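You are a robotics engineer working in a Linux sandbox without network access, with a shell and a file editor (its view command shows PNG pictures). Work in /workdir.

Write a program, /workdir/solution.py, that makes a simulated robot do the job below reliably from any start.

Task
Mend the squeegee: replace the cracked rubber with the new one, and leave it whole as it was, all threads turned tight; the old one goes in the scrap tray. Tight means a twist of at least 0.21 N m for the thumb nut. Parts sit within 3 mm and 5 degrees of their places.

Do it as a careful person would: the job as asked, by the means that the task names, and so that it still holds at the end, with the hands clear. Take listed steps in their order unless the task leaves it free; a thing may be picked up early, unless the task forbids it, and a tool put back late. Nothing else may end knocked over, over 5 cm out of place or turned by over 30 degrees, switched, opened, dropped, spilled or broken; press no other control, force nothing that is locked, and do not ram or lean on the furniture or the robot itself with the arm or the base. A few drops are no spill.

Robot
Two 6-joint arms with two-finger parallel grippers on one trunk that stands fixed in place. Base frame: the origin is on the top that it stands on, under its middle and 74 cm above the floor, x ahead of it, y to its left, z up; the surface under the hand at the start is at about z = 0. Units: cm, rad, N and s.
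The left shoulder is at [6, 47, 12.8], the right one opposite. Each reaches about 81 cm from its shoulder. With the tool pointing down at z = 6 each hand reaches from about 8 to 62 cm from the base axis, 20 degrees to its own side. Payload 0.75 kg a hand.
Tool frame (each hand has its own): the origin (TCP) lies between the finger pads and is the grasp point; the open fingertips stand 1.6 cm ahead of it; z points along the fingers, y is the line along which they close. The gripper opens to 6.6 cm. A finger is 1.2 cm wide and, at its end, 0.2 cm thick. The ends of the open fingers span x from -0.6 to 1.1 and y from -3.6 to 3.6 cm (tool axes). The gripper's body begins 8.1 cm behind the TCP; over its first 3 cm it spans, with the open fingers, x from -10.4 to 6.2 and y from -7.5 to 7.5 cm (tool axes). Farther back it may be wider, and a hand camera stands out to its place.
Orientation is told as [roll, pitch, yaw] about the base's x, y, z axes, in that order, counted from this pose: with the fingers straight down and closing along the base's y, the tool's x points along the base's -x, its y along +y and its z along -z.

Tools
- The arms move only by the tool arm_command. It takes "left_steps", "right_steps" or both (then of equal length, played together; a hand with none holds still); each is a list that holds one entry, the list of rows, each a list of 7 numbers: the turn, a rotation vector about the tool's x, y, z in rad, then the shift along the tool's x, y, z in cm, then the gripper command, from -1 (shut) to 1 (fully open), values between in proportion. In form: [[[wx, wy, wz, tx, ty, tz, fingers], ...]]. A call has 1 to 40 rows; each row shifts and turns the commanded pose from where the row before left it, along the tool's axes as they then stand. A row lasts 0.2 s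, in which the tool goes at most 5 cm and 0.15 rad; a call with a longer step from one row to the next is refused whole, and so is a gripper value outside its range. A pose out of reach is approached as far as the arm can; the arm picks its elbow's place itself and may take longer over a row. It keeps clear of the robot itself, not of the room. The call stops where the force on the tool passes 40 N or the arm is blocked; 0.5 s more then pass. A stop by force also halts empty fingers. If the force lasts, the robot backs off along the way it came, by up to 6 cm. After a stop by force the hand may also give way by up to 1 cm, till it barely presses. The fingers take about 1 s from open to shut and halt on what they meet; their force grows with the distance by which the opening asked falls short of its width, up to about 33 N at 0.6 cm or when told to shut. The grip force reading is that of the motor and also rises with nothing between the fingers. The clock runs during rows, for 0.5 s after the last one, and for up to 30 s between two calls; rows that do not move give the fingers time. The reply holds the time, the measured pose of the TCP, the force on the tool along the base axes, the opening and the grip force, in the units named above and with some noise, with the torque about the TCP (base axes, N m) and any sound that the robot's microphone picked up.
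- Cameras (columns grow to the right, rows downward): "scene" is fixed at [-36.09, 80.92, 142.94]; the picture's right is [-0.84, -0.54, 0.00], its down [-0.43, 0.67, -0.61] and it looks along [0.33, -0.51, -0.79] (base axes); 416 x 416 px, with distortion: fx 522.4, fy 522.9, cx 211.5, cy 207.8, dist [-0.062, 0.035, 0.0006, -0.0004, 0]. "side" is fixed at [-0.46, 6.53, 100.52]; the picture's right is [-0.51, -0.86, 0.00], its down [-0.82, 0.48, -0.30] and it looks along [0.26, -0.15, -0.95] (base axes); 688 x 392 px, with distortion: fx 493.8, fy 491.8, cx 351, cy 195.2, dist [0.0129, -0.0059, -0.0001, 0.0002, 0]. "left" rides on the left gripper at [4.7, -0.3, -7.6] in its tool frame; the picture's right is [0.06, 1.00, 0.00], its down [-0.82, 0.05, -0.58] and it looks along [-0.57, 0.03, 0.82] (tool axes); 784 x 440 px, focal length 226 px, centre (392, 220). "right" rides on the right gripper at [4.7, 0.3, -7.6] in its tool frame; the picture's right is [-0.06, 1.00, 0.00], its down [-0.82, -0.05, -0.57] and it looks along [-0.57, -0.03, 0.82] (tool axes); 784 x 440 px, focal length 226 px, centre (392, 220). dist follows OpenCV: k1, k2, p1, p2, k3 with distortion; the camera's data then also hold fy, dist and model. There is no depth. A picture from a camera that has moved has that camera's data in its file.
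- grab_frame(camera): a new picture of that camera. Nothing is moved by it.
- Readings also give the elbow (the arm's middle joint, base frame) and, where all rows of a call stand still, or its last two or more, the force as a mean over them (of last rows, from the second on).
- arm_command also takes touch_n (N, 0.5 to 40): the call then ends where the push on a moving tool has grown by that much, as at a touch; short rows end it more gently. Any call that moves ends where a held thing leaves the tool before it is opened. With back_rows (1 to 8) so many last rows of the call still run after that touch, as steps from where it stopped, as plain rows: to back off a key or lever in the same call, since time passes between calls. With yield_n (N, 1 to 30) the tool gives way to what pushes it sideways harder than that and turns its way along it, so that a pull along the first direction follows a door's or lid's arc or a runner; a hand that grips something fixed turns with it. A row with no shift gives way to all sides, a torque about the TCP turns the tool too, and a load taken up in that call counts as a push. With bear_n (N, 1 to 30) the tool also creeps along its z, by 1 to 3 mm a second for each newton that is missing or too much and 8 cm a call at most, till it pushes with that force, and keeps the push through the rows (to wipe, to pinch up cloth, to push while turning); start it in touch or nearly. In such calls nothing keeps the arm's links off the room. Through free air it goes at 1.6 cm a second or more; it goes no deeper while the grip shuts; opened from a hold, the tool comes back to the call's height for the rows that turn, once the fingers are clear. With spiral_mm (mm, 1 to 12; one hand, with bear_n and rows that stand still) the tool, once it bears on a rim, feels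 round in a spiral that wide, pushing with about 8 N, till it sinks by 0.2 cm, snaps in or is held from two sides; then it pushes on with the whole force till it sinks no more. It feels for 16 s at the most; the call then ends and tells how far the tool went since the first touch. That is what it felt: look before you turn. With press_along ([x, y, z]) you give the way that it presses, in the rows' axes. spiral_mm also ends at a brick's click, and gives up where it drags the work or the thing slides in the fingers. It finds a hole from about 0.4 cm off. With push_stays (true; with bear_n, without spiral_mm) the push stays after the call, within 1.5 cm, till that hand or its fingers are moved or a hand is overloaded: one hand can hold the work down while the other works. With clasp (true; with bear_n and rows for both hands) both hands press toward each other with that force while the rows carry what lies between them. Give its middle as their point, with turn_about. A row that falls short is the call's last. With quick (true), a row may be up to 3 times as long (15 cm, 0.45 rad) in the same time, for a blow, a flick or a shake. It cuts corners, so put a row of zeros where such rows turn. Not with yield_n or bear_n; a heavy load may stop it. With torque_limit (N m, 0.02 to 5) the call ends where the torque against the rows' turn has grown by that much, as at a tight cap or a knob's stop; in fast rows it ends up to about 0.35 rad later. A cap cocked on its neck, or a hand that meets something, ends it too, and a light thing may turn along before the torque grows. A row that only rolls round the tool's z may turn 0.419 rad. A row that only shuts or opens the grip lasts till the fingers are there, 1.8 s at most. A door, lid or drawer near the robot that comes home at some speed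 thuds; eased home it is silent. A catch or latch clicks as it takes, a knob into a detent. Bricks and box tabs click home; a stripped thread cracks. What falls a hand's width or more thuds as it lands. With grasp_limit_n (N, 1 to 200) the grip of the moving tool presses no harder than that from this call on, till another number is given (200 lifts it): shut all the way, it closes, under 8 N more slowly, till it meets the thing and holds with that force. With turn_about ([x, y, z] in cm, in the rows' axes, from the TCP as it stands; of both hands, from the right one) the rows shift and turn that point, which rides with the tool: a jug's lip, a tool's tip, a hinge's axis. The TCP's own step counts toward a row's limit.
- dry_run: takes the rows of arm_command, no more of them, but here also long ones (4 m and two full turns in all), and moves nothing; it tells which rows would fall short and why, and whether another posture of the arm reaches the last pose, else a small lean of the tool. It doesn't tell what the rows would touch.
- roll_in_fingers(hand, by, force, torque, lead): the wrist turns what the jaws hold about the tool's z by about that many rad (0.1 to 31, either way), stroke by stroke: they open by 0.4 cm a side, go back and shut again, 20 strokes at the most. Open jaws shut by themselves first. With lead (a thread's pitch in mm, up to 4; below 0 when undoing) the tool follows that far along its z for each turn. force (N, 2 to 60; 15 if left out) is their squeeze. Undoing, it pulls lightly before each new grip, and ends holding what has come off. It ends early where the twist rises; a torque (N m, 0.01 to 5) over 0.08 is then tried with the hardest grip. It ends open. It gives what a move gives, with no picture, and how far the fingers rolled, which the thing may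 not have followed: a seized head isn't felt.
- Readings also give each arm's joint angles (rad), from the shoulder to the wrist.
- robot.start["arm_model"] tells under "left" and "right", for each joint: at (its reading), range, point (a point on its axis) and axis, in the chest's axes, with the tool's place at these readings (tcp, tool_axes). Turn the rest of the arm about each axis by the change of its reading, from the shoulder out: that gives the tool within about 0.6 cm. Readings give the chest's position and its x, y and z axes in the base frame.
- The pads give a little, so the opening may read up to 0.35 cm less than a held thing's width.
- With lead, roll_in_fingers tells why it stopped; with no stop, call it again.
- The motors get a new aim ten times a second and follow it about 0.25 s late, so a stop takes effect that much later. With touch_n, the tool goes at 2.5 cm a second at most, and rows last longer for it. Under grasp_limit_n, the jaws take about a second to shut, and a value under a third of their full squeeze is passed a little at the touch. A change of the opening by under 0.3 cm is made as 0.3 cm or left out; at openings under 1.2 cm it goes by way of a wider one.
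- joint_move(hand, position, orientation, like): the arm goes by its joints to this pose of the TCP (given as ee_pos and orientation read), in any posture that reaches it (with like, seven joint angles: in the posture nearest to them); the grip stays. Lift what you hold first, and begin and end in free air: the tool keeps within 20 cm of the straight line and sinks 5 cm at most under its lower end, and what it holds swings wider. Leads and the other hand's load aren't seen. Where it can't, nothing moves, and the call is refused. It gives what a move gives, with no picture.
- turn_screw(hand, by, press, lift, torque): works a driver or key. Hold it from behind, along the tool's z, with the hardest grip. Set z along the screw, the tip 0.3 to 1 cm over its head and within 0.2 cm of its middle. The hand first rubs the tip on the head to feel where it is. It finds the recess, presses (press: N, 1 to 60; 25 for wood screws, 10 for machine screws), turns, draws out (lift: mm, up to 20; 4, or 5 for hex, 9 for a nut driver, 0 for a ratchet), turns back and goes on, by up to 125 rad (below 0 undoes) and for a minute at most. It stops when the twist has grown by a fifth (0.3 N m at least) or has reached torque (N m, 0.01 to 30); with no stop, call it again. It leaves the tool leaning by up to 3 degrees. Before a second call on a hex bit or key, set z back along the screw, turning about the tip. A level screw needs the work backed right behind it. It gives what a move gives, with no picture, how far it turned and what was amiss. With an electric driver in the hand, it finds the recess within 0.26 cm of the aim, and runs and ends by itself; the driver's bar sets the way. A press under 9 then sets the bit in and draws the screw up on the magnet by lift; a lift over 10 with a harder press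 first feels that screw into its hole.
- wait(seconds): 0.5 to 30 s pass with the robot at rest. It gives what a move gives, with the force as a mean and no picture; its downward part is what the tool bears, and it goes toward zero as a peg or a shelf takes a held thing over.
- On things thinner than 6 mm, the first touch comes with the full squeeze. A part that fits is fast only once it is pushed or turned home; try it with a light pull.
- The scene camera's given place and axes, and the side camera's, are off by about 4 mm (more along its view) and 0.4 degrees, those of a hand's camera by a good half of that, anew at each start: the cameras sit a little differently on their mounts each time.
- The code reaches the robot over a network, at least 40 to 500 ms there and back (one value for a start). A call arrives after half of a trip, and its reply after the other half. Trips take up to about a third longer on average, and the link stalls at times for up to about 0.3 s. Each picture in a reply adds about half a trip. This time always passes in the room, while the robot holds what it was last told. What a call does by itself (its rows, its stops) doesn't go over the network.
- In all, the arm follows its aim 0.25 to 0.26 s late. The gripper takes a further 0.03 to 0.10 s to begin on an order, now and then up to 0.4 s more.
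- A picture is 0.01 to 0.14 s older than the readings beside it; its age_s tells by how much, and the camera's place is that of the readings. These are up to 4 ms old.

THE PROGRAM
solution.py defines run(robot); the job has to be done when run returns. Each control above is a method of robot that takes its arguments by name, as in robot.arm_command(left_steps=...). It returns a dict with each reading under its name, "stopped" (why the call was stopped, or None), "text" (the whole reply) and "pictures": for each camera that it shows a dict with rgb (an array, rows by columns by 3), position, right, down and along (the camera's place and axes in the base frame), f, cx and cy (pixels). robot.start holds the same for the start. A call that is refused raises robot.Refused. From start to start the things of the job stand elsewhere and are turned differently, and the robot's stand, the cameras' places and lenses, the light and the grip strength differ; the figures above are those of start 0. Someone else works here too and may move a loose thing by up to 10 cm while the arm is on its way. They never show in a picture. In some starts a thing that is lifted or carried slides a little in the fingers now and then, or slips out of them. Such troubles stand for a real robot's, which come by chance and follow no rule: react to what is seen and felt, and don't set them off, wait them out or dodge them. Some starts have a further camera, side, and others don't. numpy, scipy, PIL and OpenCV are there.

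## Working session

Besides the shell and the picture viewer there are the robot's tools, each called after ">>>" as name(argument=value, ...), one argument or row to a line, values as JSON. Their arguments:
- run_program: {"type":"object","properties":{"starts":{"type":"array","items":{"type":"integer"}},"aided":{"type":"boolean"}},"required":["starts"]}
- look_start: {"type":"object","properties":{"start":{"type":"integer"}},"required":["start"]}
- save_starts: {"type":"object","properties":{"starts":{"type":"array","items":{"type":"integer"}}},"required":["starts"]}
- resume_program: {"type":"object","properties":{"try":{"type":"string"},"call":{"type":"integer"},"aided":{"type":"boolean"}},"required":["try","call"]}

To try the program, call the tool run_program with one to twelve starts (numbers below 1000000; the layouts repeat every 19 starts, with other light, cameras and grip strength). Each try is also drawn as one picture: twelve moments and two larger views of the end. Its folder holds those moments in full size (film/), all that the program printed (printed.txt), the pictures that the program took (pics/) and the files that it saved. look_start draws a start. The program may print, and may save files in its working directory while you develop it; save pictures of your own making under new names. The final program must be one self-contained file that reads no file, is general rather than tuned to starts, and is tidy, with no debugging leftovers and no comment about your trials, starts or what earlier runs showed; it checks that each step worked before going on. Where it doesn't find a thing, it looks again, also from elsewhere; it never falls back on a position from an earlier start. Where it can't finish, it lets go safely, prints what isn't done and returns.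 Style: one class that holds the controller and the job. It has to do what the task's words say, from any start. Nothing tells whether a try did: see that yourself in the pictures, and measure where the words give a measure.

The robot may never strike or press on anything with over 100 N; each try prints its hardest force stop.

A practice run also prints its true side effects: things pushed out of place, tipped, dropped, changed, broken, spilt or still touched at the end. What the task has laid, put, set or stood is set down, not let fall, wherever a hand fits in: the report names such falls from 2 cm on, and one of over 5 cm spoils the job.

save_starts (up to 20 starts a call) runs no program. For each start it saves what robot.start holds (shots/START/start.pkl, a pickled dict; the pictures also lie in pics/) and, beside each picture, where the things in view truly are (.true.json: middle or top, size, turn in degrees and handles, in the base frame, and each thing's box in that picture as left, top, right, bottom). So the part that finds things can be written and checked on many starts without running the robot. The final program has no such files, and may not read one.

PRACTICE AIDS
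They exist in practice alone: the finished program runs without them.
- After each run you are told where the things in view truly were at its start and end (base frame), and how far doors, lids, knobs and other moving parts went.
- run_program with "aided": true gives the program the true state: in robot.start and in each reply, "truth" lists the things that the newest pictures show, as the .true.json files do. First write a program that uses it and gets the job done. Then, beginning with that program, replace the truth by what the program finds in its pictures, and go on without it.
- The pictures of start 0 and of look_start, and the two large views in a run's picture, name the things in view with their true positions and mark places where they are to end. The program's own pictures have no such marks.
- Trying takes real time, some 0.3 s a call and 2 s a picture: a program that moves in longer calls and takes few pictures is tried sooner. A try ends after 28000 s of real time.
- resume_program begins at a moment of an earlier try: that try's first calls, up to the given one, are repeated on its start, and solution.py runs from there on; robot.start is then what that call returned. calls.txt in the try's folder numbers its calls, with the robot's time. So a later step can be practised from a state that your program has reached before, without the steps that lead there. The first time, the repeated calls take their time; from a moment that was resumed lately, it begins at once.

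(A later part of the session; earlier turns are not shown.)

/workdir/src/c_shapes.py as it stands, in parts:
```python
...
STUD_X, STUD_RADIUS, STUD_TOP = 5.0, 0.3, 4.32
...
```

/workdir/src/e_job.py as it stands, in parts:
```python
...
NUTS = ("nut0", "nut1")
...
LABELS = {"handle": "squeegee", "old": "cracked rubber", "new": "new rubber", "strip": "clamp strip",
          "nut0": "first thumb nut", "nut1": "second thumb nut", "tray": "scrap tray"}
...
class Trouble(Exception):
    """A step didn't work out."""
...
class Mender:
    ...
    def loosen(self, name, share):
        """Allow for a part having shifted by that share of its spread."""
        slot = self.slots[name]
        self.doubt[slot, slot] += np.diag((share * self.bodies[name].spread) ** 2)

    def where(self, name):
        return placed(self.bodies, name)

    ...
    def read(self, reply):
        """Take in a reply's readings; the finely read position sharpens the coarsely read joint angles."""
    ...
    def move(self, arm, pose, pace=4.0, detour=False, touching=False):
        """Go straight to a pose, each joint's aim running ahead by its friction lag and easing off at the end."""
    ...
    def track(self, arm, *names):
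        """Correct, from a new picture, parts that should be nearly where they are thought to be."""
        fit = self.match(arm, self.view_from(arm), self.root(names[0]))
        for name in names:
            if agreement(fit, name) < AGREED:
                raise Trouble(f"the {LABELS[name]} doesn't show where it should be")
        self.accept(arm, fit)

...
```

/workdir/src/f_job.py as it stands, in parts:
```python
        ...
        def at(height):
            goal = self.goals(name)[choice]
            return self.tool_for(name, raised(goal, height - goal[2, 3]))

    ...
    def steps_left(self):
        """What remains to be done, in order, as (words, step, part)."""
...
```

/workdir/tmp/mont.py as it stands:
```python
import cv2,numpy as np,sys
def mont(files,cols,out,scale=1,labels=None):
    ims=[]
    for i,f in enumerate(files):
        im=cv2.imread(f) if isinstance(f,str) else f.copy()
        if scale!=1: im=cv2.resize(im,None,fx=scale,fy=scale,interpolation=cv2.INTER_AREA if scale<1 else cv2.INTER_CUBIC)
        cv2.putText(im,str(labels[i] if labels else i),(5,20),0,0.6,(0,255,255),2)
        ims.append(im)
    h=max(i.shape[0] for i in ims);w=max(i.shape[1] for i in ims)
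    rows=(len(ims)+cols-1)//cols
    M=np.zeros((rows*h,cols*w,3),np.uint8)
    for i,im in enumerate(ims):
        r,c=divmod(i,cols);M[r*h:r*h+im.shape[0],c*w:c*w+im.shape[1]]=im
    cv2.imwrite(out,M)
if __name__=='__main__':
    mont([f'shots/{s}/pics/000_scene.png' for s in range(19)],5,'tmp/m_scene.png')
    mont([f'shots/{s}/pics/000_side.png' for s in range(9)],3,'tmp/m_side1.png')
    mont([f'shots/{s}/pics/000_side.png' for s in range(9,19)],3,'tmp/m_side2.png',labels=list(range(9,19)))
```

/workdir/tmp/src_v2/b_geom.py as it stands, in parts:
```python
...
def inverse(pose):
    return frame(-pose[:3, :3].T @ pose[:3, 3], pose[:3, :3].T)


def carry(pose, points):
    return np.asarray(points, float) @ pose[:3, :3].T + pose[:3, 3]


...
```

```bash
cd /workdir && cat src/f_job.py
```

```text
    # ------------------------------------------------------------ planning

    def grip_pose(self, name, yaw):
        """The tool's pose for gripping a part, with a heading as near to `yaw` as the part allows."""
        part = self.where(name)
        if name in NUTS:
            return downward(carry(part, (0, 0, TIP + 0.45)), yaw)
        return downward(carry(part, (0, 0, TIP + 0.17)), yaw + wrap(yaw_of(part) - yaw, np.pi))

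    def goals(self, name):
        """The poses in which a part may end."""
        if name == "old":
            return [self.where("tray") @ flat(0, 0, TRAY_FLOOR, turn) for turn in (0, np.pi)]
        return [self.where("handle") @ SEATS[name] @ flat(yaw=turn) for turn in (TURNS if name in NUTS else [0])]

    def ways_to_take(self, name):
        turns = TURNS if name in NUTS else (0, np.pi)
        return [(arm, self.grip_pose(name, yaw_of(self.where(name)) + turn)) for arm in self.arms.values() for turn in turns]

    def effort(self, arm, tool):
        """A small cost that prefers, of equally easy ways, the one nearest to where a hand is."""
        roll = wrap(self.bearing(arm, *tool[:2, 3]) - heading(tool))
        return 0.01 * np.linalg.norm(tool[:2, 3] - self.where(arm.name)[:2, 3]) + 0.1 * abs(roll - arm.side * arm.angles[5])

    def plan(self, name, goals):
        """The arm and heading to take a part with, and whether that grip gets it to a goal without setting it down."""
        back, ways = inverse(self.where(name)), []
        for arm, tool in self.ways_to_take(name):
            start = min(self.ease_at(arm, tool), EASY)
            end = max((min(self.ease_at(arm, goal @ back @ tool), EASY) for goal in goals), default=EASY)
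            ways.append(Record(arm=arm, yaw=heading(tool), start=start, end=end, effort=self.effort(arm, tool)))
        way = max(ways, key=lambda way: min(way.start, way.end) - way.effort)
        if min(way.start, way.end) >= min(max(way.start for way in ways), max(way.end for way in ways), ENOUGH) - 0.7:
            return way.arm, way.yaw, True
        way = max(ways, key=lambda way: way.start - way.effort)
        return way.arm, way.yaw, False

    def room_map(self):
        """For each cell of the top: its distance from the known things, and from any others that show."""
        cells = np.dstack([CELLS, np.zeros(CELLS.shape[:2])])
        gaps = [box_distance(carry(inverse(self.where(name)), cells), self.footprint(name))
                for name in SHAPES if self.on(name) is None and name in self.seen]
        gaps += [np.linalg.norm(CELLS - (x, y), axis=-1) - foot for x, y, _, foot in POSTS]
        room, strange = np.min(gaps, axis=0), np.zeros(CELLS.shape[:2], bool)
        for view in self.fixed_views():
            strange |= not_bare(view) & (room > 4)
        strange = cv2.morphologyEx(strange.astype(np.uint8), cv2.MORPH_OPEN, np.ones((4, 4), np.uint8))
        return room.astype(np.float32), cv2.distanceTransform(1 - strange, cv2.DIST_L2, 5) * CELL

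    def free_spot(self, arm, name, goals):
        """A free place on the top for the held part, from which it can be taken on to one of the goals."""
        (room, wide), part, (x, y) = self.room_map(), self.where(name), CELLS.transpose(2, 0, 1)
        turn, best = heading(self.where(arm.name)) - yaw_of(part), (np.inf, None)
        half = int(LENGTH / 2 / CELL) + 1
        around = np.stack(np.meshgrid(*[np.arange(-half, half + 1) * CELL] * 2, [0.0], indexing="ij"), -1)[:, :, 0]
        ends = [(max(self.ease(other, *carry(goal, (0, 0, TIP)), yaw_of(goal) + flip) for goal in goals), other, flip)
                for other in self.arms.values() for flip in (0, np.pi) if goals] or [(EASY, arm, turn)]
        onward = [(other, flip) for end, other, flip in ends if end >= min(max(end[0] for end in ends), ENOUGH)]
        shared = np.max([np.linalg.norm(CELLS - each.shoulder[:2], axis=-1) for each in self.arms.values()], axis=0) < ARM_SPAN + 2
        general = 0.1 * np.linalg.norm(CELLS - part[:2, 3], axis=-1) + np.maximum(12 - x, 0) + 1.5 * shared
        for change in np.arange(-12, 12) * np.pi / 12:
            yaw = yaw_of(part) + change
            covered = (box_distance(carry(flat(yaw=-yaw), around), SHAPES[name].box) < 0.1).astype(np.uint8)
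            ease = np.minimum(self.ease(arm, x, y, TIP, yaw + turn),
                              np.max([self.ease(other, x, y, TIP, yaw + flip) for other, flip in onward], axis=0))
            cost = (general + 0.5 * abs(change) + shortfall(cv2.erode(room, covered), 4.0, 1.5)
                    + shortfall(ease, 4.0, 1.2) / 2 + shortfall(cv2.erode(wide, covered), 11.0, 3.0) / 10)
            cell = np.unravel_index(cost.argmin(), cost.shape)
            best = min(best, (cost[cell], flat(*CELLS[cell], yaw=yaw)), key=lambda spot: spot[0])
        return best[1]

    # ------------------------------------------------------------ taking and putting

    def overlook(self, arm, name, yaw):
        """Look at a part from above; if it has been moved, the plan has to be made anew."""
        root, before = self.root(name), self.where(name)
        self.hover(arm, root, yaw)
        if not self.sight(arm, root):
            self.miss_part(root)
        if np.linalg.norm(self.where(name)[:2, 3] - before[:2, 3]) > 4:
            raise Trouble(f"the {LABELS[root]} has been moved")

    def approach(self, arm, name, yaw):
        """Bring the open fingers round a part."""
        self.open_for(arm, name)
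        self.overlook(arm, name, yaw)
        self.travel(arm, self.grip_pose(name, yaw))
        for height in (3.5, 0.0):
            self.reach(arm, raised(self.grip_pose(name, yaw), height), 0.25)
            self.track(arm, name)
        self.reach(arm, self.grip_pose(name, yaw), 0.15)

    def take(self, arm, name, yaw):
        self.approach(arm, name, yaw)
        self.shut_on(arm, name)
        root = self.root(name)
        self.hold(arm, name)
        self.move(arm, raised(self.where(arm.name), STUD_TOP + 1.0 - self.where(name)[2, 3]), 0.7)
        self.loosen(root, 0.3)
        self.check_hold(arm, name)

    def hold(self, arm, name):
        if name in NUTS:
            self.bodies[name].pose = self.bodies[name].pose @ flat(yaw=heading(self.where(arm.name)) - yaw_of(self.where(name)))
        self.hand_over(name, arm.name)
        if name in ("old", "new"):
            self.bodies[name].shape = rubber(SHAPES[name].paint, min(arm.gap + 0.05, RUBBER_WIDTH))

    def check_hold(self, arm, name):
        if not self.grips(arm, name):
            raise Trouble(f"the {LABELS[name]} has slipped out")
        self.track(arm, name)

    def tool_for(self, name, pose):
        """The tool's pose that puts the held part at this pose."""
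        return pose @ inverse(self.bodies[name].pose)

    def set_down(self, arm, name, pose, parent=None):
        self.travel(arm, self.tool_for(name, pose))
        self.check_hold(arm, name)
        self.reach(arm, self.tool_for(name, raised(pose, 1.2)), 0.3)
        self.move(arm, self.tool_for(name, raised(pose, -0.1)), 0.5, touching=True)
        self.let_go(arm, name)
        lying = flat(*self.where(name)[:2, 3], pose[2, 3], yaw_of(self.where(name)))
        self.assume(name, parent, inverse(self.where(parent)) @ lying if parent else lying)
        self.seen.add(name)
        self.rise(arm)
        self.track(arm, name)

    def set_aside(self, arm, name, goals=()):
        self.set_down(arm, name, self.free_spot(arm, name, goals))

    def peek(self, arm, name, root, goal):
        """With a part in the hand, look past it at where it is to go."""
        tool = self.tool_for(name, raised(goal, STUD_TOP + 2.5 - goal[2, 3]))
        shifts = [(2.0, 0.0, 0.0)] if name in NUTS else [(4.0 + 3.0 * (root == "tray"), side * 4.0, 0.0) for side in (1, -1)]
        views = [tool @ frame(shift) for shift in shifts]
        if root == "handle":
            views.sort(key=lambda view: carry(inverse(self.where(root)), view[:3, 3])[1])
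        self.travel(arm, max(views, key=lambda view: min(self.ease_at(arm, view), 1.0)))
        self.check_hold(arm, name)
        if not self.sight(arm, root):
            self.miss_part(root)

    def easiest_goal(self, arm, name):
        tools = [self.tool_for(name, goal) for goal in self.goals(name)]
        return int(np.argmax([min(self.ease_at(arm, tool), EASY) - self.effort(arm, tool) for tool in tools]))

    def lay_in_tray(self, arm, name):
        choice = self.easiest_goal(arm, name)
        self.peek(arm, name, "tray", self.goals(name)[choice])
        self.set_down(arm, name, self.goals(name)[choice], "tray")

    def slip_on(self, arm, name):
        """Line the held part's holes up with the studs, lower it over them, and let it go on its seat."""
        choice = self.easiest_goal(arm, name)

        def at(height):
            goal = self.goals(name)[choice]
            return self.tool_for(name, raised(goal, height - goal[2, 3]))

        for _ in range(6):
            self.peek(arm, name, "handle", self.goals(name)[choice])
            self.travel(arm, at(STUD_TOP))
            self.reach(arm, at(STUD_TOP + 0.8), 0.2)
            for _ in range(5):
                self.track(arm, "handle", name)
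                if self.miss(arm, at(STUD_TOP + 0.3)) < 0.07:
                    break
                self.reach(arm, at(STUD_TOP + 0.3), 0.06)
            self.move(arm, at(STUD_TOP - 0.55), 0.25, touching=True)
            self.loosen("handle", 0.1)
            self.track(arm, "handle", name)
            ends = [(0, 0, 0)] if name in NUTS else [(x, 0, 0) for x in (-STUD_X, STUD_X)]
            if carry(inverse(self.where("handle")) @ self.where(name), ends)[:, 2].max() < STUD_TOP - 0.25:
                break
        else:
            raise Trouble(f"the {LABELS[name]} doesn't go over the studs")
        height = THREAD_TOP if name in NUTS else SEATS[name][2, 3]
        self.move(arm, raised(self.where(arm.name), height - 0.05 - self.where(name)[2, 3]), 0.5, touching=True)
        self.let_go(arm, name)
        self.assume(name, "handle", raised(SEATS[name], height - SEATS[name][2, 3]))
        self.loosen("handle", 0.3)
        self.rise(arm)
        self.track(arm, name, "handle")

    def take_off(self, name):
        arm, yaw, _ = self.plan(name, [])
        self.take(arm, name, yaw)
        self.set_aside(arm, name)

    def deliver(self, name):
        """Take a part to where it belongs, or half way if no arm reaches both places."""
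        arm, yaw, direct = self.plan(name, self.goals(name))
        self.take(arm, name, yaw)
        if not direct:
            self.set_aside(arm, name, self.goals(name))
        elif name == "old":
            self.lay_in_tray(arm, name)
        else:
            self.slip_on(arm, name)

    # ------------------------------------------------------------ the thumb nuts

    def stroke_range(self, nut):
        """The arm that turns a nut best, and the wrist angles between which its hand is clear of the posts."""
        (x, y, z), ways = self.where(nut)[:3, 3], []
        rolls = np.linspace(-ROLL_RANGE, ROLL_RANGE, 58)
        for arm in self.arms.values():
            bearing = self.bearing(arm, x, y)
            gaps = np.min(post_gaps(x, y, bearing - rolls), axis=0)
            clear = gaps >= min(0.0, np.median(gaps))
            runs = np.split(np.arange(len(rolls)), np.flatnonzero(np.diff(clear)) + 1)
            run = max(runs, key=lambda run: clear[run].sum())
            stretch = np.linalg.norm(np.array([x, y, z + TIP + WRIST]) - arm.shoulder)
            score = min(ARM_SPAN - stretch, EASY) * 2 + np.ptp(rolls[run]) - self.effort(arm, downward((x, y, z), bearing))
            ways.append((score, arm, rolls[run[0]], rolls[run[-1]]))
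        return max(ways, key=lambda way: way[0])[1:]

    def heading_for(self, arm, nut, roll):
        return self.bearing(arm, *self.where(nut)[:2, 3]) - roll - arm.side * arm.error[5]

    def regrip(self, arm, nut, roll):
        """Let the nut go, roll the wrist back to this angle, and centre the fingers on the nut again."""
        self.let_go(arm, nut)
        self.roll_to(arm, roll)
        self.loosen("handle", 0.3)
        self.track(arm, nut, "handle")
        self.reach(arm, self.grip_pose(nut, heading(self.where(arm.name))), 0.13)

    def height_of(self, nut):
        return self.bodies[nut].pose[2, 3]

    def unscrew(self, nut):
        """Turn a nut off its stud and set it aside. Bearing down keeps the handle from turning with it."""
        arm, low, high = self.stroke_range(nut)
        self.approach(arm, nut, self.heading_for(arm, nut, high))
        expected, loose = 0.0, self.height_of(nut) > CLAMP_TOP + 0.1
        for _ in range(30):
            expected, yaw = max(expected, self.height_of(nut)), yaw_of(self.where("handle"))
            self.shut_on(arm, nut)
            if loose:
                self.roll_to(arm, low)
                expected += (high - low) * PITCH / (2 * np.pi)
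            else:
                self.press(arm, 0.9)
                self.roll_to(arm, high - 0.7, 0.1)
            if expected > THREAD_TOP + 0.07 and self.comes_off(arm, nut):
                return self.set_aside(arm, nut)
            self.regrip(arm, nut, high)
            loose = abs(wrap(yaw_of(self.where("handle")) - yaw)) < 0.2
        raise Trouble(f"the {LABELS[nut]} doesn't come off")

    def comes_off(self, arm, nut):
        """Lift the gripped nut a little; if the handle comes along, go back down."""
        tool, on_stud = self.where(arm.name), self.bodies[nut].pose
        self.hold(arm, nut)
        self.move(arm, raised(tool, 0.8), 0.4, touching=True)
        self.loosen("handle", 0.3)
        fit = self.match(arm, self.view_from(arm), "handle")
        if min(agreement(fit, nut), agreement(fit, "handle")) > AGREED:
            if (inverse(placed(fit.bodies, "handle")) @ placed(fit.bodies, nut))[2, 3] > on_stud[2, 3] + 0.35:
                self.accept(arm, fit)
                self.move(arm, raised(self.where(arm.name), 1.2), 0.5)
                return True
        self.move(arm, tool, 0.4, touching=True)
        self.assume(nut, "handle", on_stud)
        return False

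    def screw_down(self, nut):
        """Run a nut down its stud and turn it tight."""
        arm, low, high = self.stroke_range(nut)
        self.approach(arm, nut, self.heading_for(arm, nut, low))
        seated = self.tightenings[nut] > 0
        for _ in range(30):
            left = self.height_of(nut) - CLAMP_TOP
            self.shut_on(arm, nut)
            if seated:
                if self.nip_up(arm, high):
                    self.tightenings[nut] += 1
                    self.let_go(arm, nut)
                    self.loosen("handle", 0.5)
                    return self.rise(arm)
                seated = False
            else:
                self.press(arm, 0.25)
                stopped = self.roll_to(arm, high, 0.41 if left > 0.2 else 0.15, torque_limit=0.15)
                seated = stopped is not None and left < 0.25
                if not stopped and left > 0.2:
                    arm.drags.append(arm.twist)
            self.regrip(arm, nut, low)
        raise Trouble(f"the {LABELS[nut]} doesn't get tight")

    def nip_up(self, arm, high):
        """Turn on in small steps till the twist, beyond the wrist's own drag, has three times been over the mark."""
        drag, over = np.mean(arm.drags) if arm.drags else 0.15, 0
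        self.press(arm, 0.5)
        for _ in range(16):
            if arm.side * arm.aim[5] > high:
                break
            self.send(arm, [arm.aim + np.r_[np.zeros(5), arm.side * 0.05]] * 2)
            over = over + 1 if arm.twist - drag > TIGHT else 0
            if over == 3:
                return True
        return False

    # ------------------------------------------------------------ the whole job

    def steps_left(self):
        """What remains to be done, in order, as (words, step, part)."""
        steps = [("find", self.find, name) for name in self.missing]
        if self.on("new") != "handle":
            steps += [("unscrew", self.unscrew, nut) for nut in NUTS if self.on(nut) == "handle"]
            steps += [("take off", self.take_off, "strip")] * (self.on("strip") == "handle")
        steps += [("scrap", self.deliver, "old")] * (self.on("old") != "tray")
        for name in ("new", "strip", *NUTS):
            if self.on(name) != "handle" or self.on("new") != "handle":
                steps.append(("fit", self.deliver, name))
            if name in NUTS and self.tightenings[name] == 0:
                steps.append(("screw down", self.screw_down, name))
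        return steps + [("tighten again", self.screw_down, nut) for nut in NUTS if self.tightenings[nut] < 2]

    def recover(self):
        """After trouble: free the hands, and note what they have dropped."""
        for arm in self.arms.values():
            name = self.held_by(arm)
            if name and self.grips(arm, name):
                self.rise(arm)
                self.set_aside(arm, name)
                continue
            if name:
                self.assume(name, None, flat(*self.where(name)[:2, 3], yaw=yaw_of(self.where(name))))
                self.seen.add(name)
                self.missing.append(name)
            if arm.grip == -1:
                self.set_gap(arm, arm.gap + 1.1)
            self.rise(arm)

    def run(self):
        shaken = False
        for _ in range(45):
            if not self.steps_left():
                break
            try:
                if shaken:
                    self.recover()
                    shaken = False
                _, step, name = self.steps_left()[0]
                step(name)
            except (Trouble, self.robot.Refused) as trouble:
                print(f"Trouble: {trouble}.")
                shaken = True
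        for arm in self.arms.values():
            self.park(arm)
        left = [f"{words} the {LABELS[name]}" for words, _, name in self.steps_left()]
        print("Not done: " + "; ".join(left) + "." if left else "The squeegee is mended.")


def run(robot):
    Mender(robot).run()
```

```bash
cd /workdir && cat tmp/dbg.py tmp/mk.sh tmp/lg.sh tmp/refit.py tmp/lib.py; ls runs tmp
```

```text
import pickle, time, traceback
np.set_printoptions(precision=3, suppress=True, linewidth=200)
def log(*a):
    with open('log.txt', 'a') as f: print(*a, file=f)
def draw(view,fit,S=2):
    im=cv2.resize(np.clip(view.rgb,0,255).astype(np.uint8)[...,::-1],None,fx=S,fy=S,interpolation=cv2.INTER_CUBIC)
    m=cv2.resize(view.clear,None,fx=S,fy=S)<.5
    im[m]=im[m]*np.array([1,.7,.7])
    e=getattr(fit,'edges',None)
    if e is not None:
        for i,p in enumerate(e.pixel):
            cv2.circle(im,(int((p[0]+.5)*S*16-8),int((p[1]+.5)*S*16-8)),20,(255,255,0) if e.met[i] else (255,0,255),-1,cv2.LINE_AA,4)
    return im
class Spy:
    def __init__(s, robot, n=0):
        s.robot=robot; s.start=robot.start; s.Refused=robot.Refused; s.n=n; s.last=robot.start; s.pic=None; s.truth=None
    def __getattr__(s, name):
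        f=getattr(s.robot,name)
        def call(**k):
            s.n+=1
            r=f(**k)
            if name=='grab_frame':
                s.pic=r['pictures'][k['camera']]; s.truth=r.get('truth'); log(f'#{s.n} grab',k['camera']); return r
            if name=='dry_run': return r
            s.last=r
            h='left' if ('left_steps' in k or k.get('hand')=='left') else 'right'
            o={a:b for a,b in k.items() if not a.endswith('_steps')}
            extra=[l for l in r['text'].split('\n') if not l.startswith(('time','left','right','chest'))]
            log(f'#{s.n} t={r["time"]} {h[0]}',len(k[h+'_steps'][0]) if h+'_steps' in k else name,o or '','pos',r[h+'_ee_pos'],'q6',r[h+'_joint angles'][6],'F',r[h+'_contact_force'],'Tz',r[h+'_ft_torque'][2],'gap',r[h+'_finger_gap'],r[h+'_gripper_force'],'STOP' if r['stopped'] else '',r['stopped'] or '',extra or '')
            return r
        return call
def short(P):
    return np.r_[P[:3,3],np.degrees(Rotation.from_matrix(P[:3,:3]).as_euler('xyz'))].round(2).tolist()
def tally(fit,n):
    e=fit.edges; own=e.owner==n
    return '+'.join(f'{e.met[own&(e.lengthwise==w)].sum()}/{(own&(e.lengthwise==w)).sum()}' for w in (True,False))
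def state_of(s):
    d={k:v for k,v in vars(s).items() if k!='robot'}
    d['bodies']={n:Record(**{**vars(b),'shape':b.shape and True}) for n,b in s.bodies.items()}
    return pickle.dumps(d)
def restore_state(cls,data,robot=None):
    s=cls.__new__(cls); vars(s).update(pickle.loads(data)); s.robot=robot
    for n,b in s.bodies.items():
        if b.shape: b.shape=rubber(SHAPES[n].paint,min(s.arms[b.parent].gap+.05,5.5)) if n in ('old','new') and b.parent in HANDS else SHAPES[n]
    return s
class Debug(Mender):
    def view_from(s,arm):
        v=super().view_from(arm)
        pic=dict(s.robot.pic); pic['rgb']=cv2.imencode('.png',pic['rgb'],[cv2.IMWRITE_PNG_COMPRESSION,1])[1]
        pickle.dump((arm.name,pic,state_of(s)),open(f'v{s.robot.n:04d}.pkl','wb'))
        for t in s.robot.truth or []:
            if 'leaflet' not in t['name'] and 'centre' in t: log('      TRUE',t['name'],t.get('centre'),t.get('yaw'),t.get('tilt'),t.get('foot_top_z'))
        return v
    def match(s,arm,view,root,guess=None):
        fit=super().match(arm,view,root,guess)
        if fit is None: log('   fit',root,'NONE'); return fit
        log('   fit',root,'guess' if guess is not None else '',{n:tally(fit,n) for n in fit.parts},'tool',fit.steps[:6].round(2))
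        return fit
    def accept(s,arm,fit):
        super().accept(arm,fit)
        for n in fit.parts:
            if (fit.edges.owner==n).any():
                b=s.bodies[n]
                log('      ',n,b.parent,short(b.pose),*(['on handle',short(inverse(s.where('handle'))@s.where(n))] if b.parent==arm.name and 'handle' in fit.parts else []))
    def move(s,arm,pose,*a,**k):
        super().move(arm,pose,*a,**k)
        m=untwist(inverse(pose)@s.where(arm.name))
        log('     to',pose[:3,3].round(2),'miss',(m[:3]*10).round(1),'mm',(m[3:]*1e3).round(0))
def _traced(name):
    f=getattr(Mender,name)
    def g(s,*a,**k):
        words=[getattr(x,'name',x) if not isinstance(x,(np.ndarray,list)) else '..' for x in a]
        log(f'== {name}',*words,f'@{s.robot.n}')
        if name in ('find','unscrew','take_off','deliver','screw_down','recover'): open(f's{s.robot.n:04d}.pkl','wb').write(state_of(s))
        try: r=f(s,*a,**k)
        except Trouble as e:
            if not getattr(e,'told',0): log('!! TROUBLE in',name,e); e.told=1
            raise
        if name in ('free_spot',): log('   ->',short(r))
        if name in ('plan','stroke_range','sight','comes_off','nip_up'): log('   ->',[getattr(x,'name',x) for x in r] if isinstance(r,tuple) else r)
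        return r
    setattr(Debug,name,g)
for _n in ('find','unscrew','take_off','deliver','screw_down','recover','plan','free_spot','approach','set_down','peek','slip_on','stroke_range','sight','comes_off','nip_up'): _traced(_n)
def run(robot):
    if RESUME: restore_state(Debug,open(RESUME[0],'rb').read(),Spy(robot,RESUME[1])).run()
    else: Debug(Spy(robot)).run()
#!/bin/bash
# mk.sh            -> clean solution ; mk.sh d [rundir call] -> with logging (and resume state)
cd /workdir
if [ "$1" = d ]; then
  cat src/*.py tmp/dbg.py > solution.py
  if [ -n "$2" ]; then printf "RESUME=('/workdir/runs/%s/s%04d.pkl',%d)\n" $2 $3 $3 >> solution.py; else echo "RESUME=None" >> solution.py; fi
else cat src/*.py > solution.py; fi
python -c "import ast;ast.parse(open('solution.py').read())"
#!/bin/bash
# lg.sh run from to [pattern to drop]
awk -v a=$2 -v b=$3 '/^#[0-9]+ /{n=substr($1,2)+0} n>=a && n<=b' /workdir/runs/$1/log.txt | grep -vE "${4:-TRUE}" | cut -c1-210
exec(open('/workdir/tmp/lib.py').read())
ims=[]
for p in sys.argv[2:]:
    run=sys.argv[1]
    if '/' in p: run,p=p.split('/')
    n,root=p.split(':') if ':' in p else (p,'handle')
    s,arm,v=restore(run,n)
    fit=s.match(arm,v,s.root(root)); print(p); report(fit); ims.append(draw(v,fit)[:760,200:1400])
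mont(ims,2 if len(ims)>1 else 1,'/workdir/tmp/m1.png',0.7 if len(ims)>1 else 1,labels=sys.argv[2:])
import glob,pickle,sys,json,time
for _f in sorted(glob.glob('/workdir/src/*.py')): pass
exec(compile(''.join(open(_f).read() for _f in sorted(glob.glob('/workdir/src/*.py'))+['/workdir/tmp/dbg.py']),'all','exec'))
sys.path.insert(0,'/workdir/tmp')
from mont import mont
def log(*a): print(*a)
def reading(r,h): return frame(r[h+'_ee_pos'],Rotation.from_euler('xyz',r[h+'_orientation']).as_matrix()@POINTING_DOWN)
def restore(run,n):
    name,pic,state=pickle.load(open(f'/workdir/runs/{run}/v{int(n):04d}.pkl','rb'))
    pic['rgb']=cv2.imdecode(pic['rgb'],1)
    s=restore_state(Mender,state); arm=s.arms[name]
    v=make_view(pic,s.where(name)@arm.mount); mask_fingers(v,arm.mount,arm.gap)
    return s,arm,v
def report(fit):
    if fit is None: print('none'); return
    for n in fit.parts:
        if (fit.edges.owner==n).any(): print('   ',n,fit.bodies[n].parent,tally(fit,n),short(fit.bodies[n].pose))
def truths(st):
    T={}
    for f in glob.glob(f'/workdir/shots/{st}/pics/*.true.json'):
        for t in json.load(open(f))['things']: T[t['name']]=t
    return T
runs:
002_start0
003_start0
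003_start12
003_start16
003_start2
003_start5
003_start9
004_start0
004_start12
005_start0
006_start0
006_start12
007_start0
008_start0
009_start0
010_start0
011_start0
011_start12
011_start14
011_start3
011_start7
011_start9
012_start0
012_start12
012_start13
012_start9
013_start0
013_start12
013_start9
014_start0
014_start9
015_start0
015_start9

tmp:
a.py
base.py
dbg.py
fing.pkl
fingfit.py
leaf.png
lg.sh
lib.py
lst.py
m1.png
m2.png
m_scene.png
m_side1.png
m_side2.png
mk.sh
mock.py
mont.py
poses.pkl
rect.py
refit.py
src_v1
src_v2
t1.py
t10.py
t11.py
t12.py
t2.py
t3.py
t4.py
t5.py
t6.py
t7.py
t8.py
t9.py
tq.py
viz.py
x1.py
x2.py
x3.py
x4.py
x5.py
x6.py
x7.py
x8.py
x9.py
```

View /workdir/start0/pics/000_side.png

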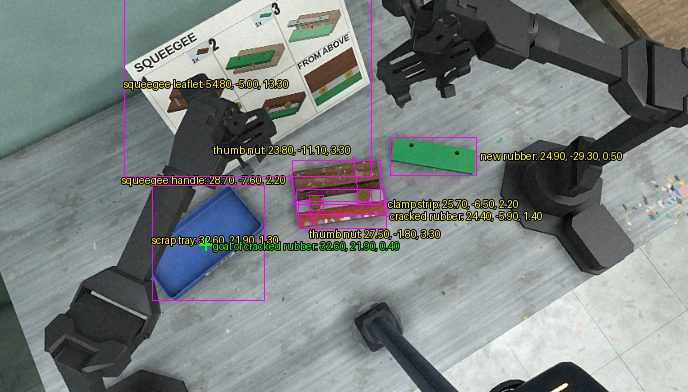

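```bash
cd /workdir && ls runs/015_start9 | head -30; ls runs/015_start9/s*.pkl; cat runs/015_start9/printed.txt | head -40; grep -n "==" runs/015_start9/log.txt | grep -E "find|unscrew|take_off|deliver|screw_down|recover|slip_on" | head -30
```

```text
calls.txt
film
film.png
log.txt
pics
printed.txt
s0000.pkl
s0005.pkl
s0010.pkl
s0014.pkl
s0093.pkl
s0165.pkl
s0187.pkl
s0211.pkl
s0237.pkl
s0261.pkl
s0263.pkl
s0287.pkl
s0311.pkl
s0335.pkl
s0361.pkl
s0385.pkl
s0411.pkl
s0435.pkl
s0461.pkl
s0485.pkl
s0487.pkl
s0490.pkl
s0492.pkl
s0495.pkl
runs/015_start9/s0000.pkl
runs/015_start9/s0005.pkl
runs/015_start9/s0010.pkl
runs/015_start9/s0014.pkl
runs/015_start9/s0093.pkl
runs/015_start9/s0165.pkl
runs/015_start9/s0187.pkl
runs/015_start9/s0211.pkl
runs/015_start9/s0237.pkl
runs/015_start9/s0261.pkl
runs/015_start9/s0263.pkl
runs/015_start9/s0287.pkl
runs/015_start9/s0311.pkl
runs/015_start9/s0335.pkl
runs/015_start9/s0361.pkl
runs/015_start9/s0385.pkl
runs/015_start9/s0411.pkl
runs/015_start9/s0435.pkl
runs/015_start9/s0461.pkl
runs/015_start9/s0485.pkl
runs/015_start9/s0487.pkl
runs/015_start9/s0490.pkl
runs/015_start9/s0492.pkl
runs/015_start9/s0495.pkl
runs/015_start9/s0497.pkl
runs/015_start9/s0500.pkl
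runs/015_start9/s0502.pkl
runs/015_start9/s0505.pkl
runs/015_start9/s0507.pkl
runs/015_start9/s0510.pkl
runs/015_start9/s0512.pkl
runs/015_start9/s0515.pkl
runs/015_start9/s0517.pkl
runs/015_start9/s0520.pkl
runs/015_start9/s0522.pkl
runs/015_start9/s0525.pkl
runs/015_start9/s0527.pkl
runs/015_start9/s0530.pkl
runs/015_start9/s0532.pkl
runs/015_start9/s0535.pkl
runs/015_start9/s0537.pkl
runs/015_start9/s0540.pkl
runs/015_start9/s0542.pkl
runs/015_start9/s0545.pkl
runs/015_start9/s0547.pkl
runs/015_start9/s0550.pkl
Trouble: the cracked rubber doesn't show where it should be.
Trouble: the right arm was stopped (stopped in row 11 (right hand): the held thing left the tool; the commanded pose is now the measured one).
Trouble: the new rubber can't be found.
Trouble: the new rubber can't be found.
Trouble: the new rubber can't be found.
Trouble: the new rubber can't be found.
Trouble: the new rubber can't be found.
Trouble: the new rubber can't be found.
Trouble: the new rubber can't be found.
Trouble: the new rubber can't be found.
Trouble: the new rubber can't be found.
Trouble: the new rubber isn't where it was.
Trouble: the new rubber isn't where it was.
Trouble: the new rubber isn't where it was.
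Trouble: the new rubber isn't where it was.
Trouble: the new rubber isn't where it was.
Trouble: the new rubber isn't where it was.
Trouble: the new rubber isn't where it was.
Trouble: the new rubber isn't where it was.
Trouble: the new rubber isn't where it was.
Trouble: the new rubber isn't where it was.
Trouble: the new rubber isn't where it was.
Trouble: the new rubber isn't where it was.
Trouble: the new rubber isn't where it was.
Not done: fit the new rubber; fit the clamp strip; fit the first thumb nut; screw down the first thumb nut; fit the second thumb nut; screw down the second thumb nut; tighten again the first thumb nut; tighten again the second thumb nut.
1:== find tray @0
21:== find new @5
42:== find handle @10
65:== unscrew nut0 @14
346:== unscrew nut1 @93
597:== take_off strip @165
700:== deliver old @187
804:== deliver old @211
930:== recover @237
931:== deliver new @237
993:== slip_on right new @249
1067:== recover @261
1071:== find new @263
1164:== recover @287
1165:== find new @287
1258:== recover @311
1259:== find new @311
1352:== recover @335
1353:== find new @335
1461:== recover @361
1462:== find new @361
1555:== recover @385
1556:== find new @385
1664:== recover @411
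1665:== find new @411
1758:== recover @435
1759:== find new @435
1867:== recover @461
1868:== find new @461
1961:== recover @485
```

```bash
cd /workdir && cp -r src tmp/src_v3 && python - <<'E'
import re
p='src/f_job.py'; s=open(p).read()
old=s[s.index("            self.move(arm, at(STUD_TOP - 0.55), 0.25, touching=True)"):s.index("        else:\n            raise Trouble(f\"the {LABELS[name]} doesn't go over the studs\")")]
new='''            if all(self.sinks(arm, name, at(height), height + 0.3) for height in (STUD_TOP - 0.55, STUD_TOP - 0.9)):
                break
'''
s=s.replace(old,new)
s=s.replace('''    def slip_on(self, arm, name):''','''    def sinks(self, arm, name, tool, height):
        """Lower the held part over the studs, and see whether it has got under that height at both."""
        self.move(arm, tool, 0.25, touching=True)
        self.loosen("handle", 0.1)
        self.track(arm, "handle", name)
        holes = [(0, 0, 0)] if name in NUTS else [(x, 0, 0) for x in (-STUD_X, STUD_X)]
        return carry(inverse(self.where("handle")) @ self.where(name), holes)[:, 2].max() < height

    def slip_on(self, arm, name):''')
s=s.replace("for _ in range(45):\n            if not self.steps_left()","for _ in range(22):\n            if not self.steps_left()")
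open(p,'w').write(s)
E
tmp/mk.sh d
```

```text
(no output)
```

>>> run_program(
  starts=[0,9,3],
  aided=true,
)

```text
start 0: the program ran to its end; ended at 1104 s after 603 calls; force stops 0; side effects: none; picture: runs/016_start0/film.png
truly, at the start (base frame, cm): squeegee handle middle [28.7, -7.6, 2.2], turned -112.0 degrees; new rubber middle [24.9, -29.3, 0.5], turned -131.0 degrees; clamp strip middle [25.7, -6.5, 2.2], turned -112.0 degrees; thumb nut middle [27.5, -1.8, 3.3], turned -112.0 degrees; thumb nut middle [23.8, -11.1, 3.3], turned -112.0 degrees; cracked rubber middle [24.4, -5.9, 1.4], turned -112.0 degrees; scrap top [32.6, 21.9, 0.4], turned -79.0 degrees; scrap tray middle [32.6, 21.9, 1.3], turned -79.0 degrees; squeegee leaflet middle [54.8, -5.0, 13.3], turned -85.0 degrees
truly, at the end (base frame, cm): squeegee handle middle [28.8, -9.9, 2.2], turned -112.0 degrees; new rubber middle [24.4, -8.2, 1.3], turned -112.0 degrees; clamp strip middle [25.7, -8.6, 2.2], turned -112.0 degrees; thumb nut middle [23.9, -13.3, 3.3], turned -139.0 degrees; thumb nut middle [27.6, -4.0, 3.3], turned -76.0 degrees; cracked rubber middle [32.4, 22.1, 0.9], turned -79.0 degrees; scrap top [32.6, 21.9, 0.4], turned -79.0 degrees; scrap tray middle [32.6, 21.9, 1.3], turned -79.0 degrees
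Trouble: the first thumb nut doesn't show where it should be.
Trouble: the first thumb nut has been moved.
Trouble: the second thumb nut isn't where it was.
The squeegee is mended.

start 9: the program ran to its end; ended at 1115 s after 664 calls; force stops 0; side effects: none; picture: runs/016_start9/film.png
truly, at the start (base frame, cm): squeegee handle middle [22.7, -9.4, 2.2], turned -86.0 degrees; new rubber middle [39.5, -5.2, 0.5], turned 129.0 degrees; clamp strip middle [19.5, -9.6, 2.2], turned -86.0 degrees; thumb nut middle [19.2, -4.6, 3.3], turned -86.0 degrees; thumb nut middle [19.8, -14.6, 3.3], turned -86.0 degrees; cracked rubber middle [18.1, -9.7, 1.4], turned -86.0 degrees; scrap top [29.7, 16.9, 0.4], turned 153.0 degrees; scrap tray middle [29.7, 16.9, 1.3], turned 153.0 degrees; squeegee leaflet middle [63.2, 18.4, 13.3], turned -94.0 degrees
truly, at the end (base frame, cm): squeegee handle middle [22.2, -10.5, 2.2], turned -89.0 degrees; new rubber middle [17.6, -10.7, 1.3], turned -89.0 degrees; clamp strip middle [19.0, -10.6, 2.2], turned -89.0 degrees; thumb nut middle [18.9, -5.6, 3.3], turned -10.0 degrees; thumb nut middle [19.1, -15.6, 3.3], turned -23.0 degrees; cracked rubber middle [29.6, 16.5, 0.9], turned 153.0 degrees; scrap top [29.7, 16.9, 0.4], turned 153.0 degrees; scrap tray middle [29.7, 16.9, 1.3], turned 153.0 degrees
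The squeegee is mended.

start 3: the program ran to its end; ended at 1116 s after 664 calls; force stops 0; side effects: none; picture: runs/016_start3/film.png
truly, at the start (base frame, cm): squeegee handle middle [11.9, -18.2, 2.2], turned -83.0 degrees; new rubber middle [30.6, -6.8, 0.5], turned -164.0 degrees; clamp strip middle [8.7, -18.5, 2.2], turned -83.0 degrees; thumb nut middle [8.1, -13.6, 3.3], turned -83.0 degrees; thumb nut middle [9.2, -23.5, 3.3], turned -83.0 degrees; cracked rubber middle [7.3, -18.7, 1.4], turned -83.0 degrees; scrap top [15.4, 17.4, 0.4], turned -81.0 degrees; lid middle [57.0, 79.0, 8.1], turned -80.0 degrees; empty brown ink tub middle [57.0, 79.0, 4.1], turned -80.0 degrees; scrap tray middle [15.4, 17.4, 1.3], turned -81.0 degrees
truly, at the end (base frame, cm): squeegee handle middle [11.9, -17.9, 2.2], turned -85.0 degrees; new rubber middle [7.3, -18.4, 1.3], turned -85.0 degrees; clamp strip middle [8.6, -18.2, 2.2], turned -85.0 degrees; thumb nut middle [8.2, -13.2, 3.3], turned -93.0 degrees; thumb nut middle [9.1, -23.2, 3.3], turned -13.0 degrees; cracked rubber middle [15.5, 17.4, 0.9], turned 99.0 degrees; scrap top [15.5, 17.4, 0.4], turned -81.0 degrees; scrap tray middle [15.5, 17.4, 1.3], turned -81.0 degrees; lid middle [57.0, 79.0, 8.1], turned -80.0 degrees
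Trouble: the right arm was stopped (stopped in row 6 (right hand): the held thing left the tool; the commanded pose is now the measured one).
The squeegee is mended.
```

View /workdir/runs/016_start0/film.png

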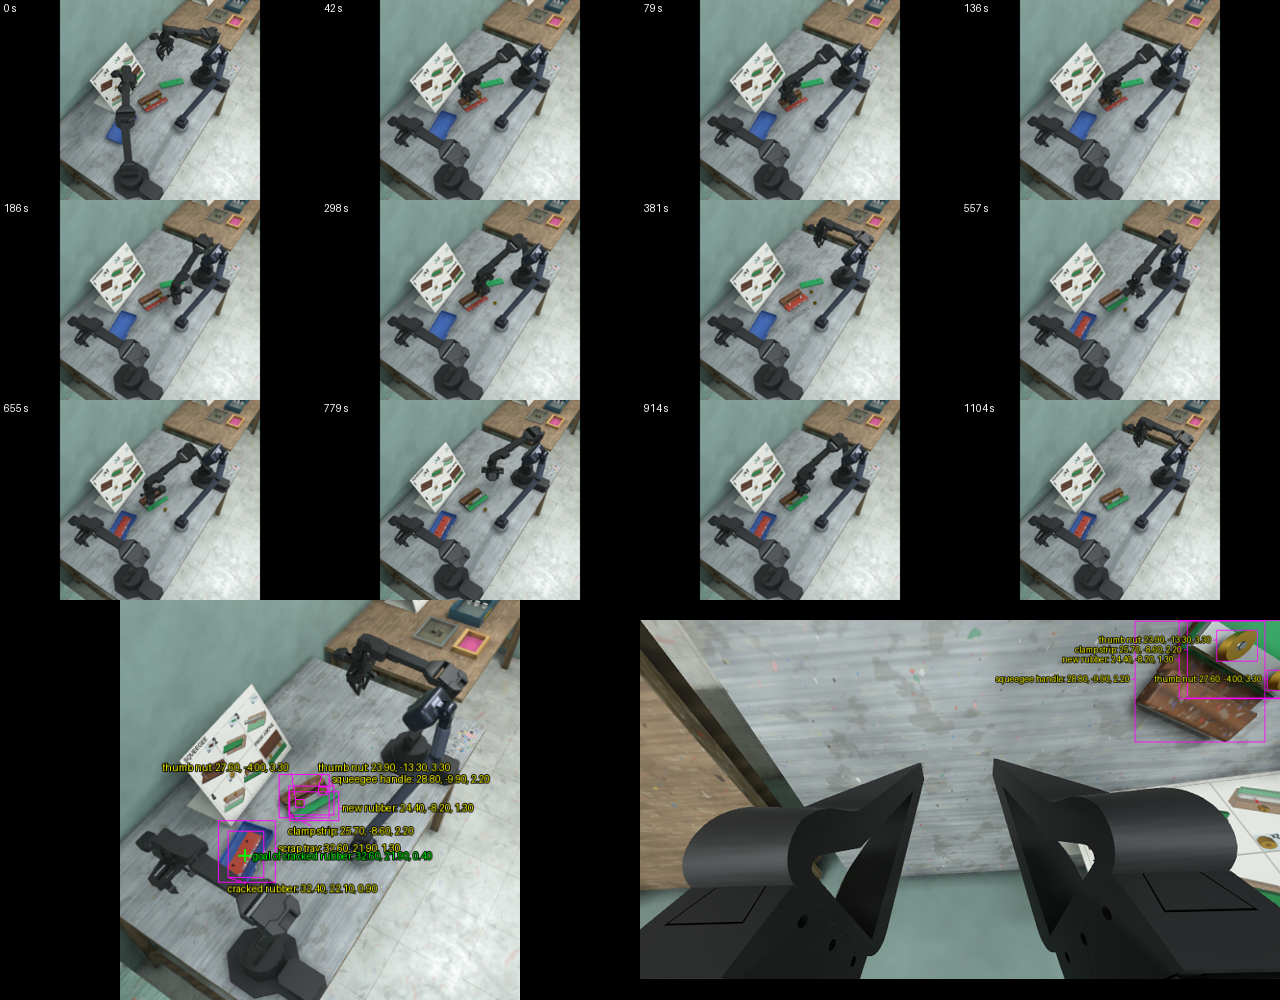

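```bash
cd /workdir && for s in 0 9 3; do echo "--- $s"; grep -E "^(==|!!)" runs/016_start$s/log.txt | grep -E "find|unscrew|take_off|deliver|screw_down|recover|slip_on|!!|nip_up|peek" | tr '\n' ';' | cut -c1-2500; echo; done
```

```text
--- 0
== find tray @0;== find new @5;== find handle @10;== unscrew nut0 @14;== unscrew nut1 @96;== take_off strip @171;== deliver old @193;== peek left old tray .. @205;== deliver new @217;== slip_on right new @229;== peek right new handle .. @229;== deliver strip @255;== slip_on right strip @268;== peek right strip handle .. @268;== deliver nut0 @292;!! TROUBLE in approach the first thumb nut doesn't show where it should be;== recover @298;== deliver nut0 @299;!! TROUBLE in approach the first thumb nut has been moved;== recover @302;== deliver nut0 @302;== slip_on right nut0 @314;== peek right nut0 handle .. @314;== screw_down nut0 @334;== nip_up right 2.85 @395;== deliver nut1 @413;!! TROUBLE in approach the second thumb nut isn't where it was;== recover @416;== find nut1 @416;== deliver nut1 @422;== slip_on right nut1 @433;== peek right nut1 handle .. @433;== screw_down nut1 @459;== nip_up right 2.85 @520;== nip_up right 2.85 @550;== screw_down nut0 @562;== nip_up right 2.85 @571;== screw_down nut1 @579;== nip_up right 2.85 @588;

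--- 9
== find tray @0;== find new @5;== find handle @10;== unscrew nut0 @14;== unscrew nut1 @92;== take_off strip @164;== deliver old @186;== deliver old @210;== peek left old tray .. @223;== deliver new @235;== slip_on right new @247;== peek right new handle .. @247;== deliver strip @267;== slip_on right strip @278;== peek right strip handle .. @278;== deliver nut0 @305;== slip_on right nut0 @316;== peek right nut0 handle .. @316;== peek right nut0 handle .. @333;== peek right nut0 handle .. @345;== peek right nut0 handle .. @364;== peek right nut0 handle .. @380;== peek right nut0 handle .. @392;== screw_down nut0 @411;== nip_up right 2.85 @473;== deliver nut1 @493;== slip_on right nut1 @504;== peek right nut1 handle .. @504;== screw_down nut1 @528;== nip_up right 2.85 @588;== nip_up right 2.85 @618;== screw_down nut0 @626;== nip_up right 2.85 @638;== screw_down nut1 @645;== nip_up right 2.85 @654;

--- 3
== find tray @0;== find new @5;== find handle @10;== unscrew nut0 @14;== unscrew nut1 @96;== take_off strip @172;== deliver old @195;== deliver old @219;== peek left old tray .. @231;== deliver new @243;== slip_on right new @255;== peek right new handle .. @255;== deliver strip @285;!! TROUBLE in deliver the right arm was stopped (stopped in row 6 (right hand): the held thing left the tool; the commanded pose is now the measured one);== recover @296;== find strip @298;== deliver strip @300;== slip_on right strip @311;== peek right strip handle .. @311;== deliver nut0 @336;== slip_on right nut0 @347;== peek right nut0 handle .. @347;== screw_down nut0 @373;== nip_up right 2.85 @435;== nip_up right 2.85 @466;== deliver nut1 @483;== slip_on right nut1 @496;== peek right nut1 handle .. @496;== screw_down nut1 @520;== nip_up right 2.85 @582;== nip_up right 2.85 @612;== screw_down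 nut0 @622;== nip_up right 2.85 @632;== screw_down nut1 @642;== nip_up right 2.85 @652;
```

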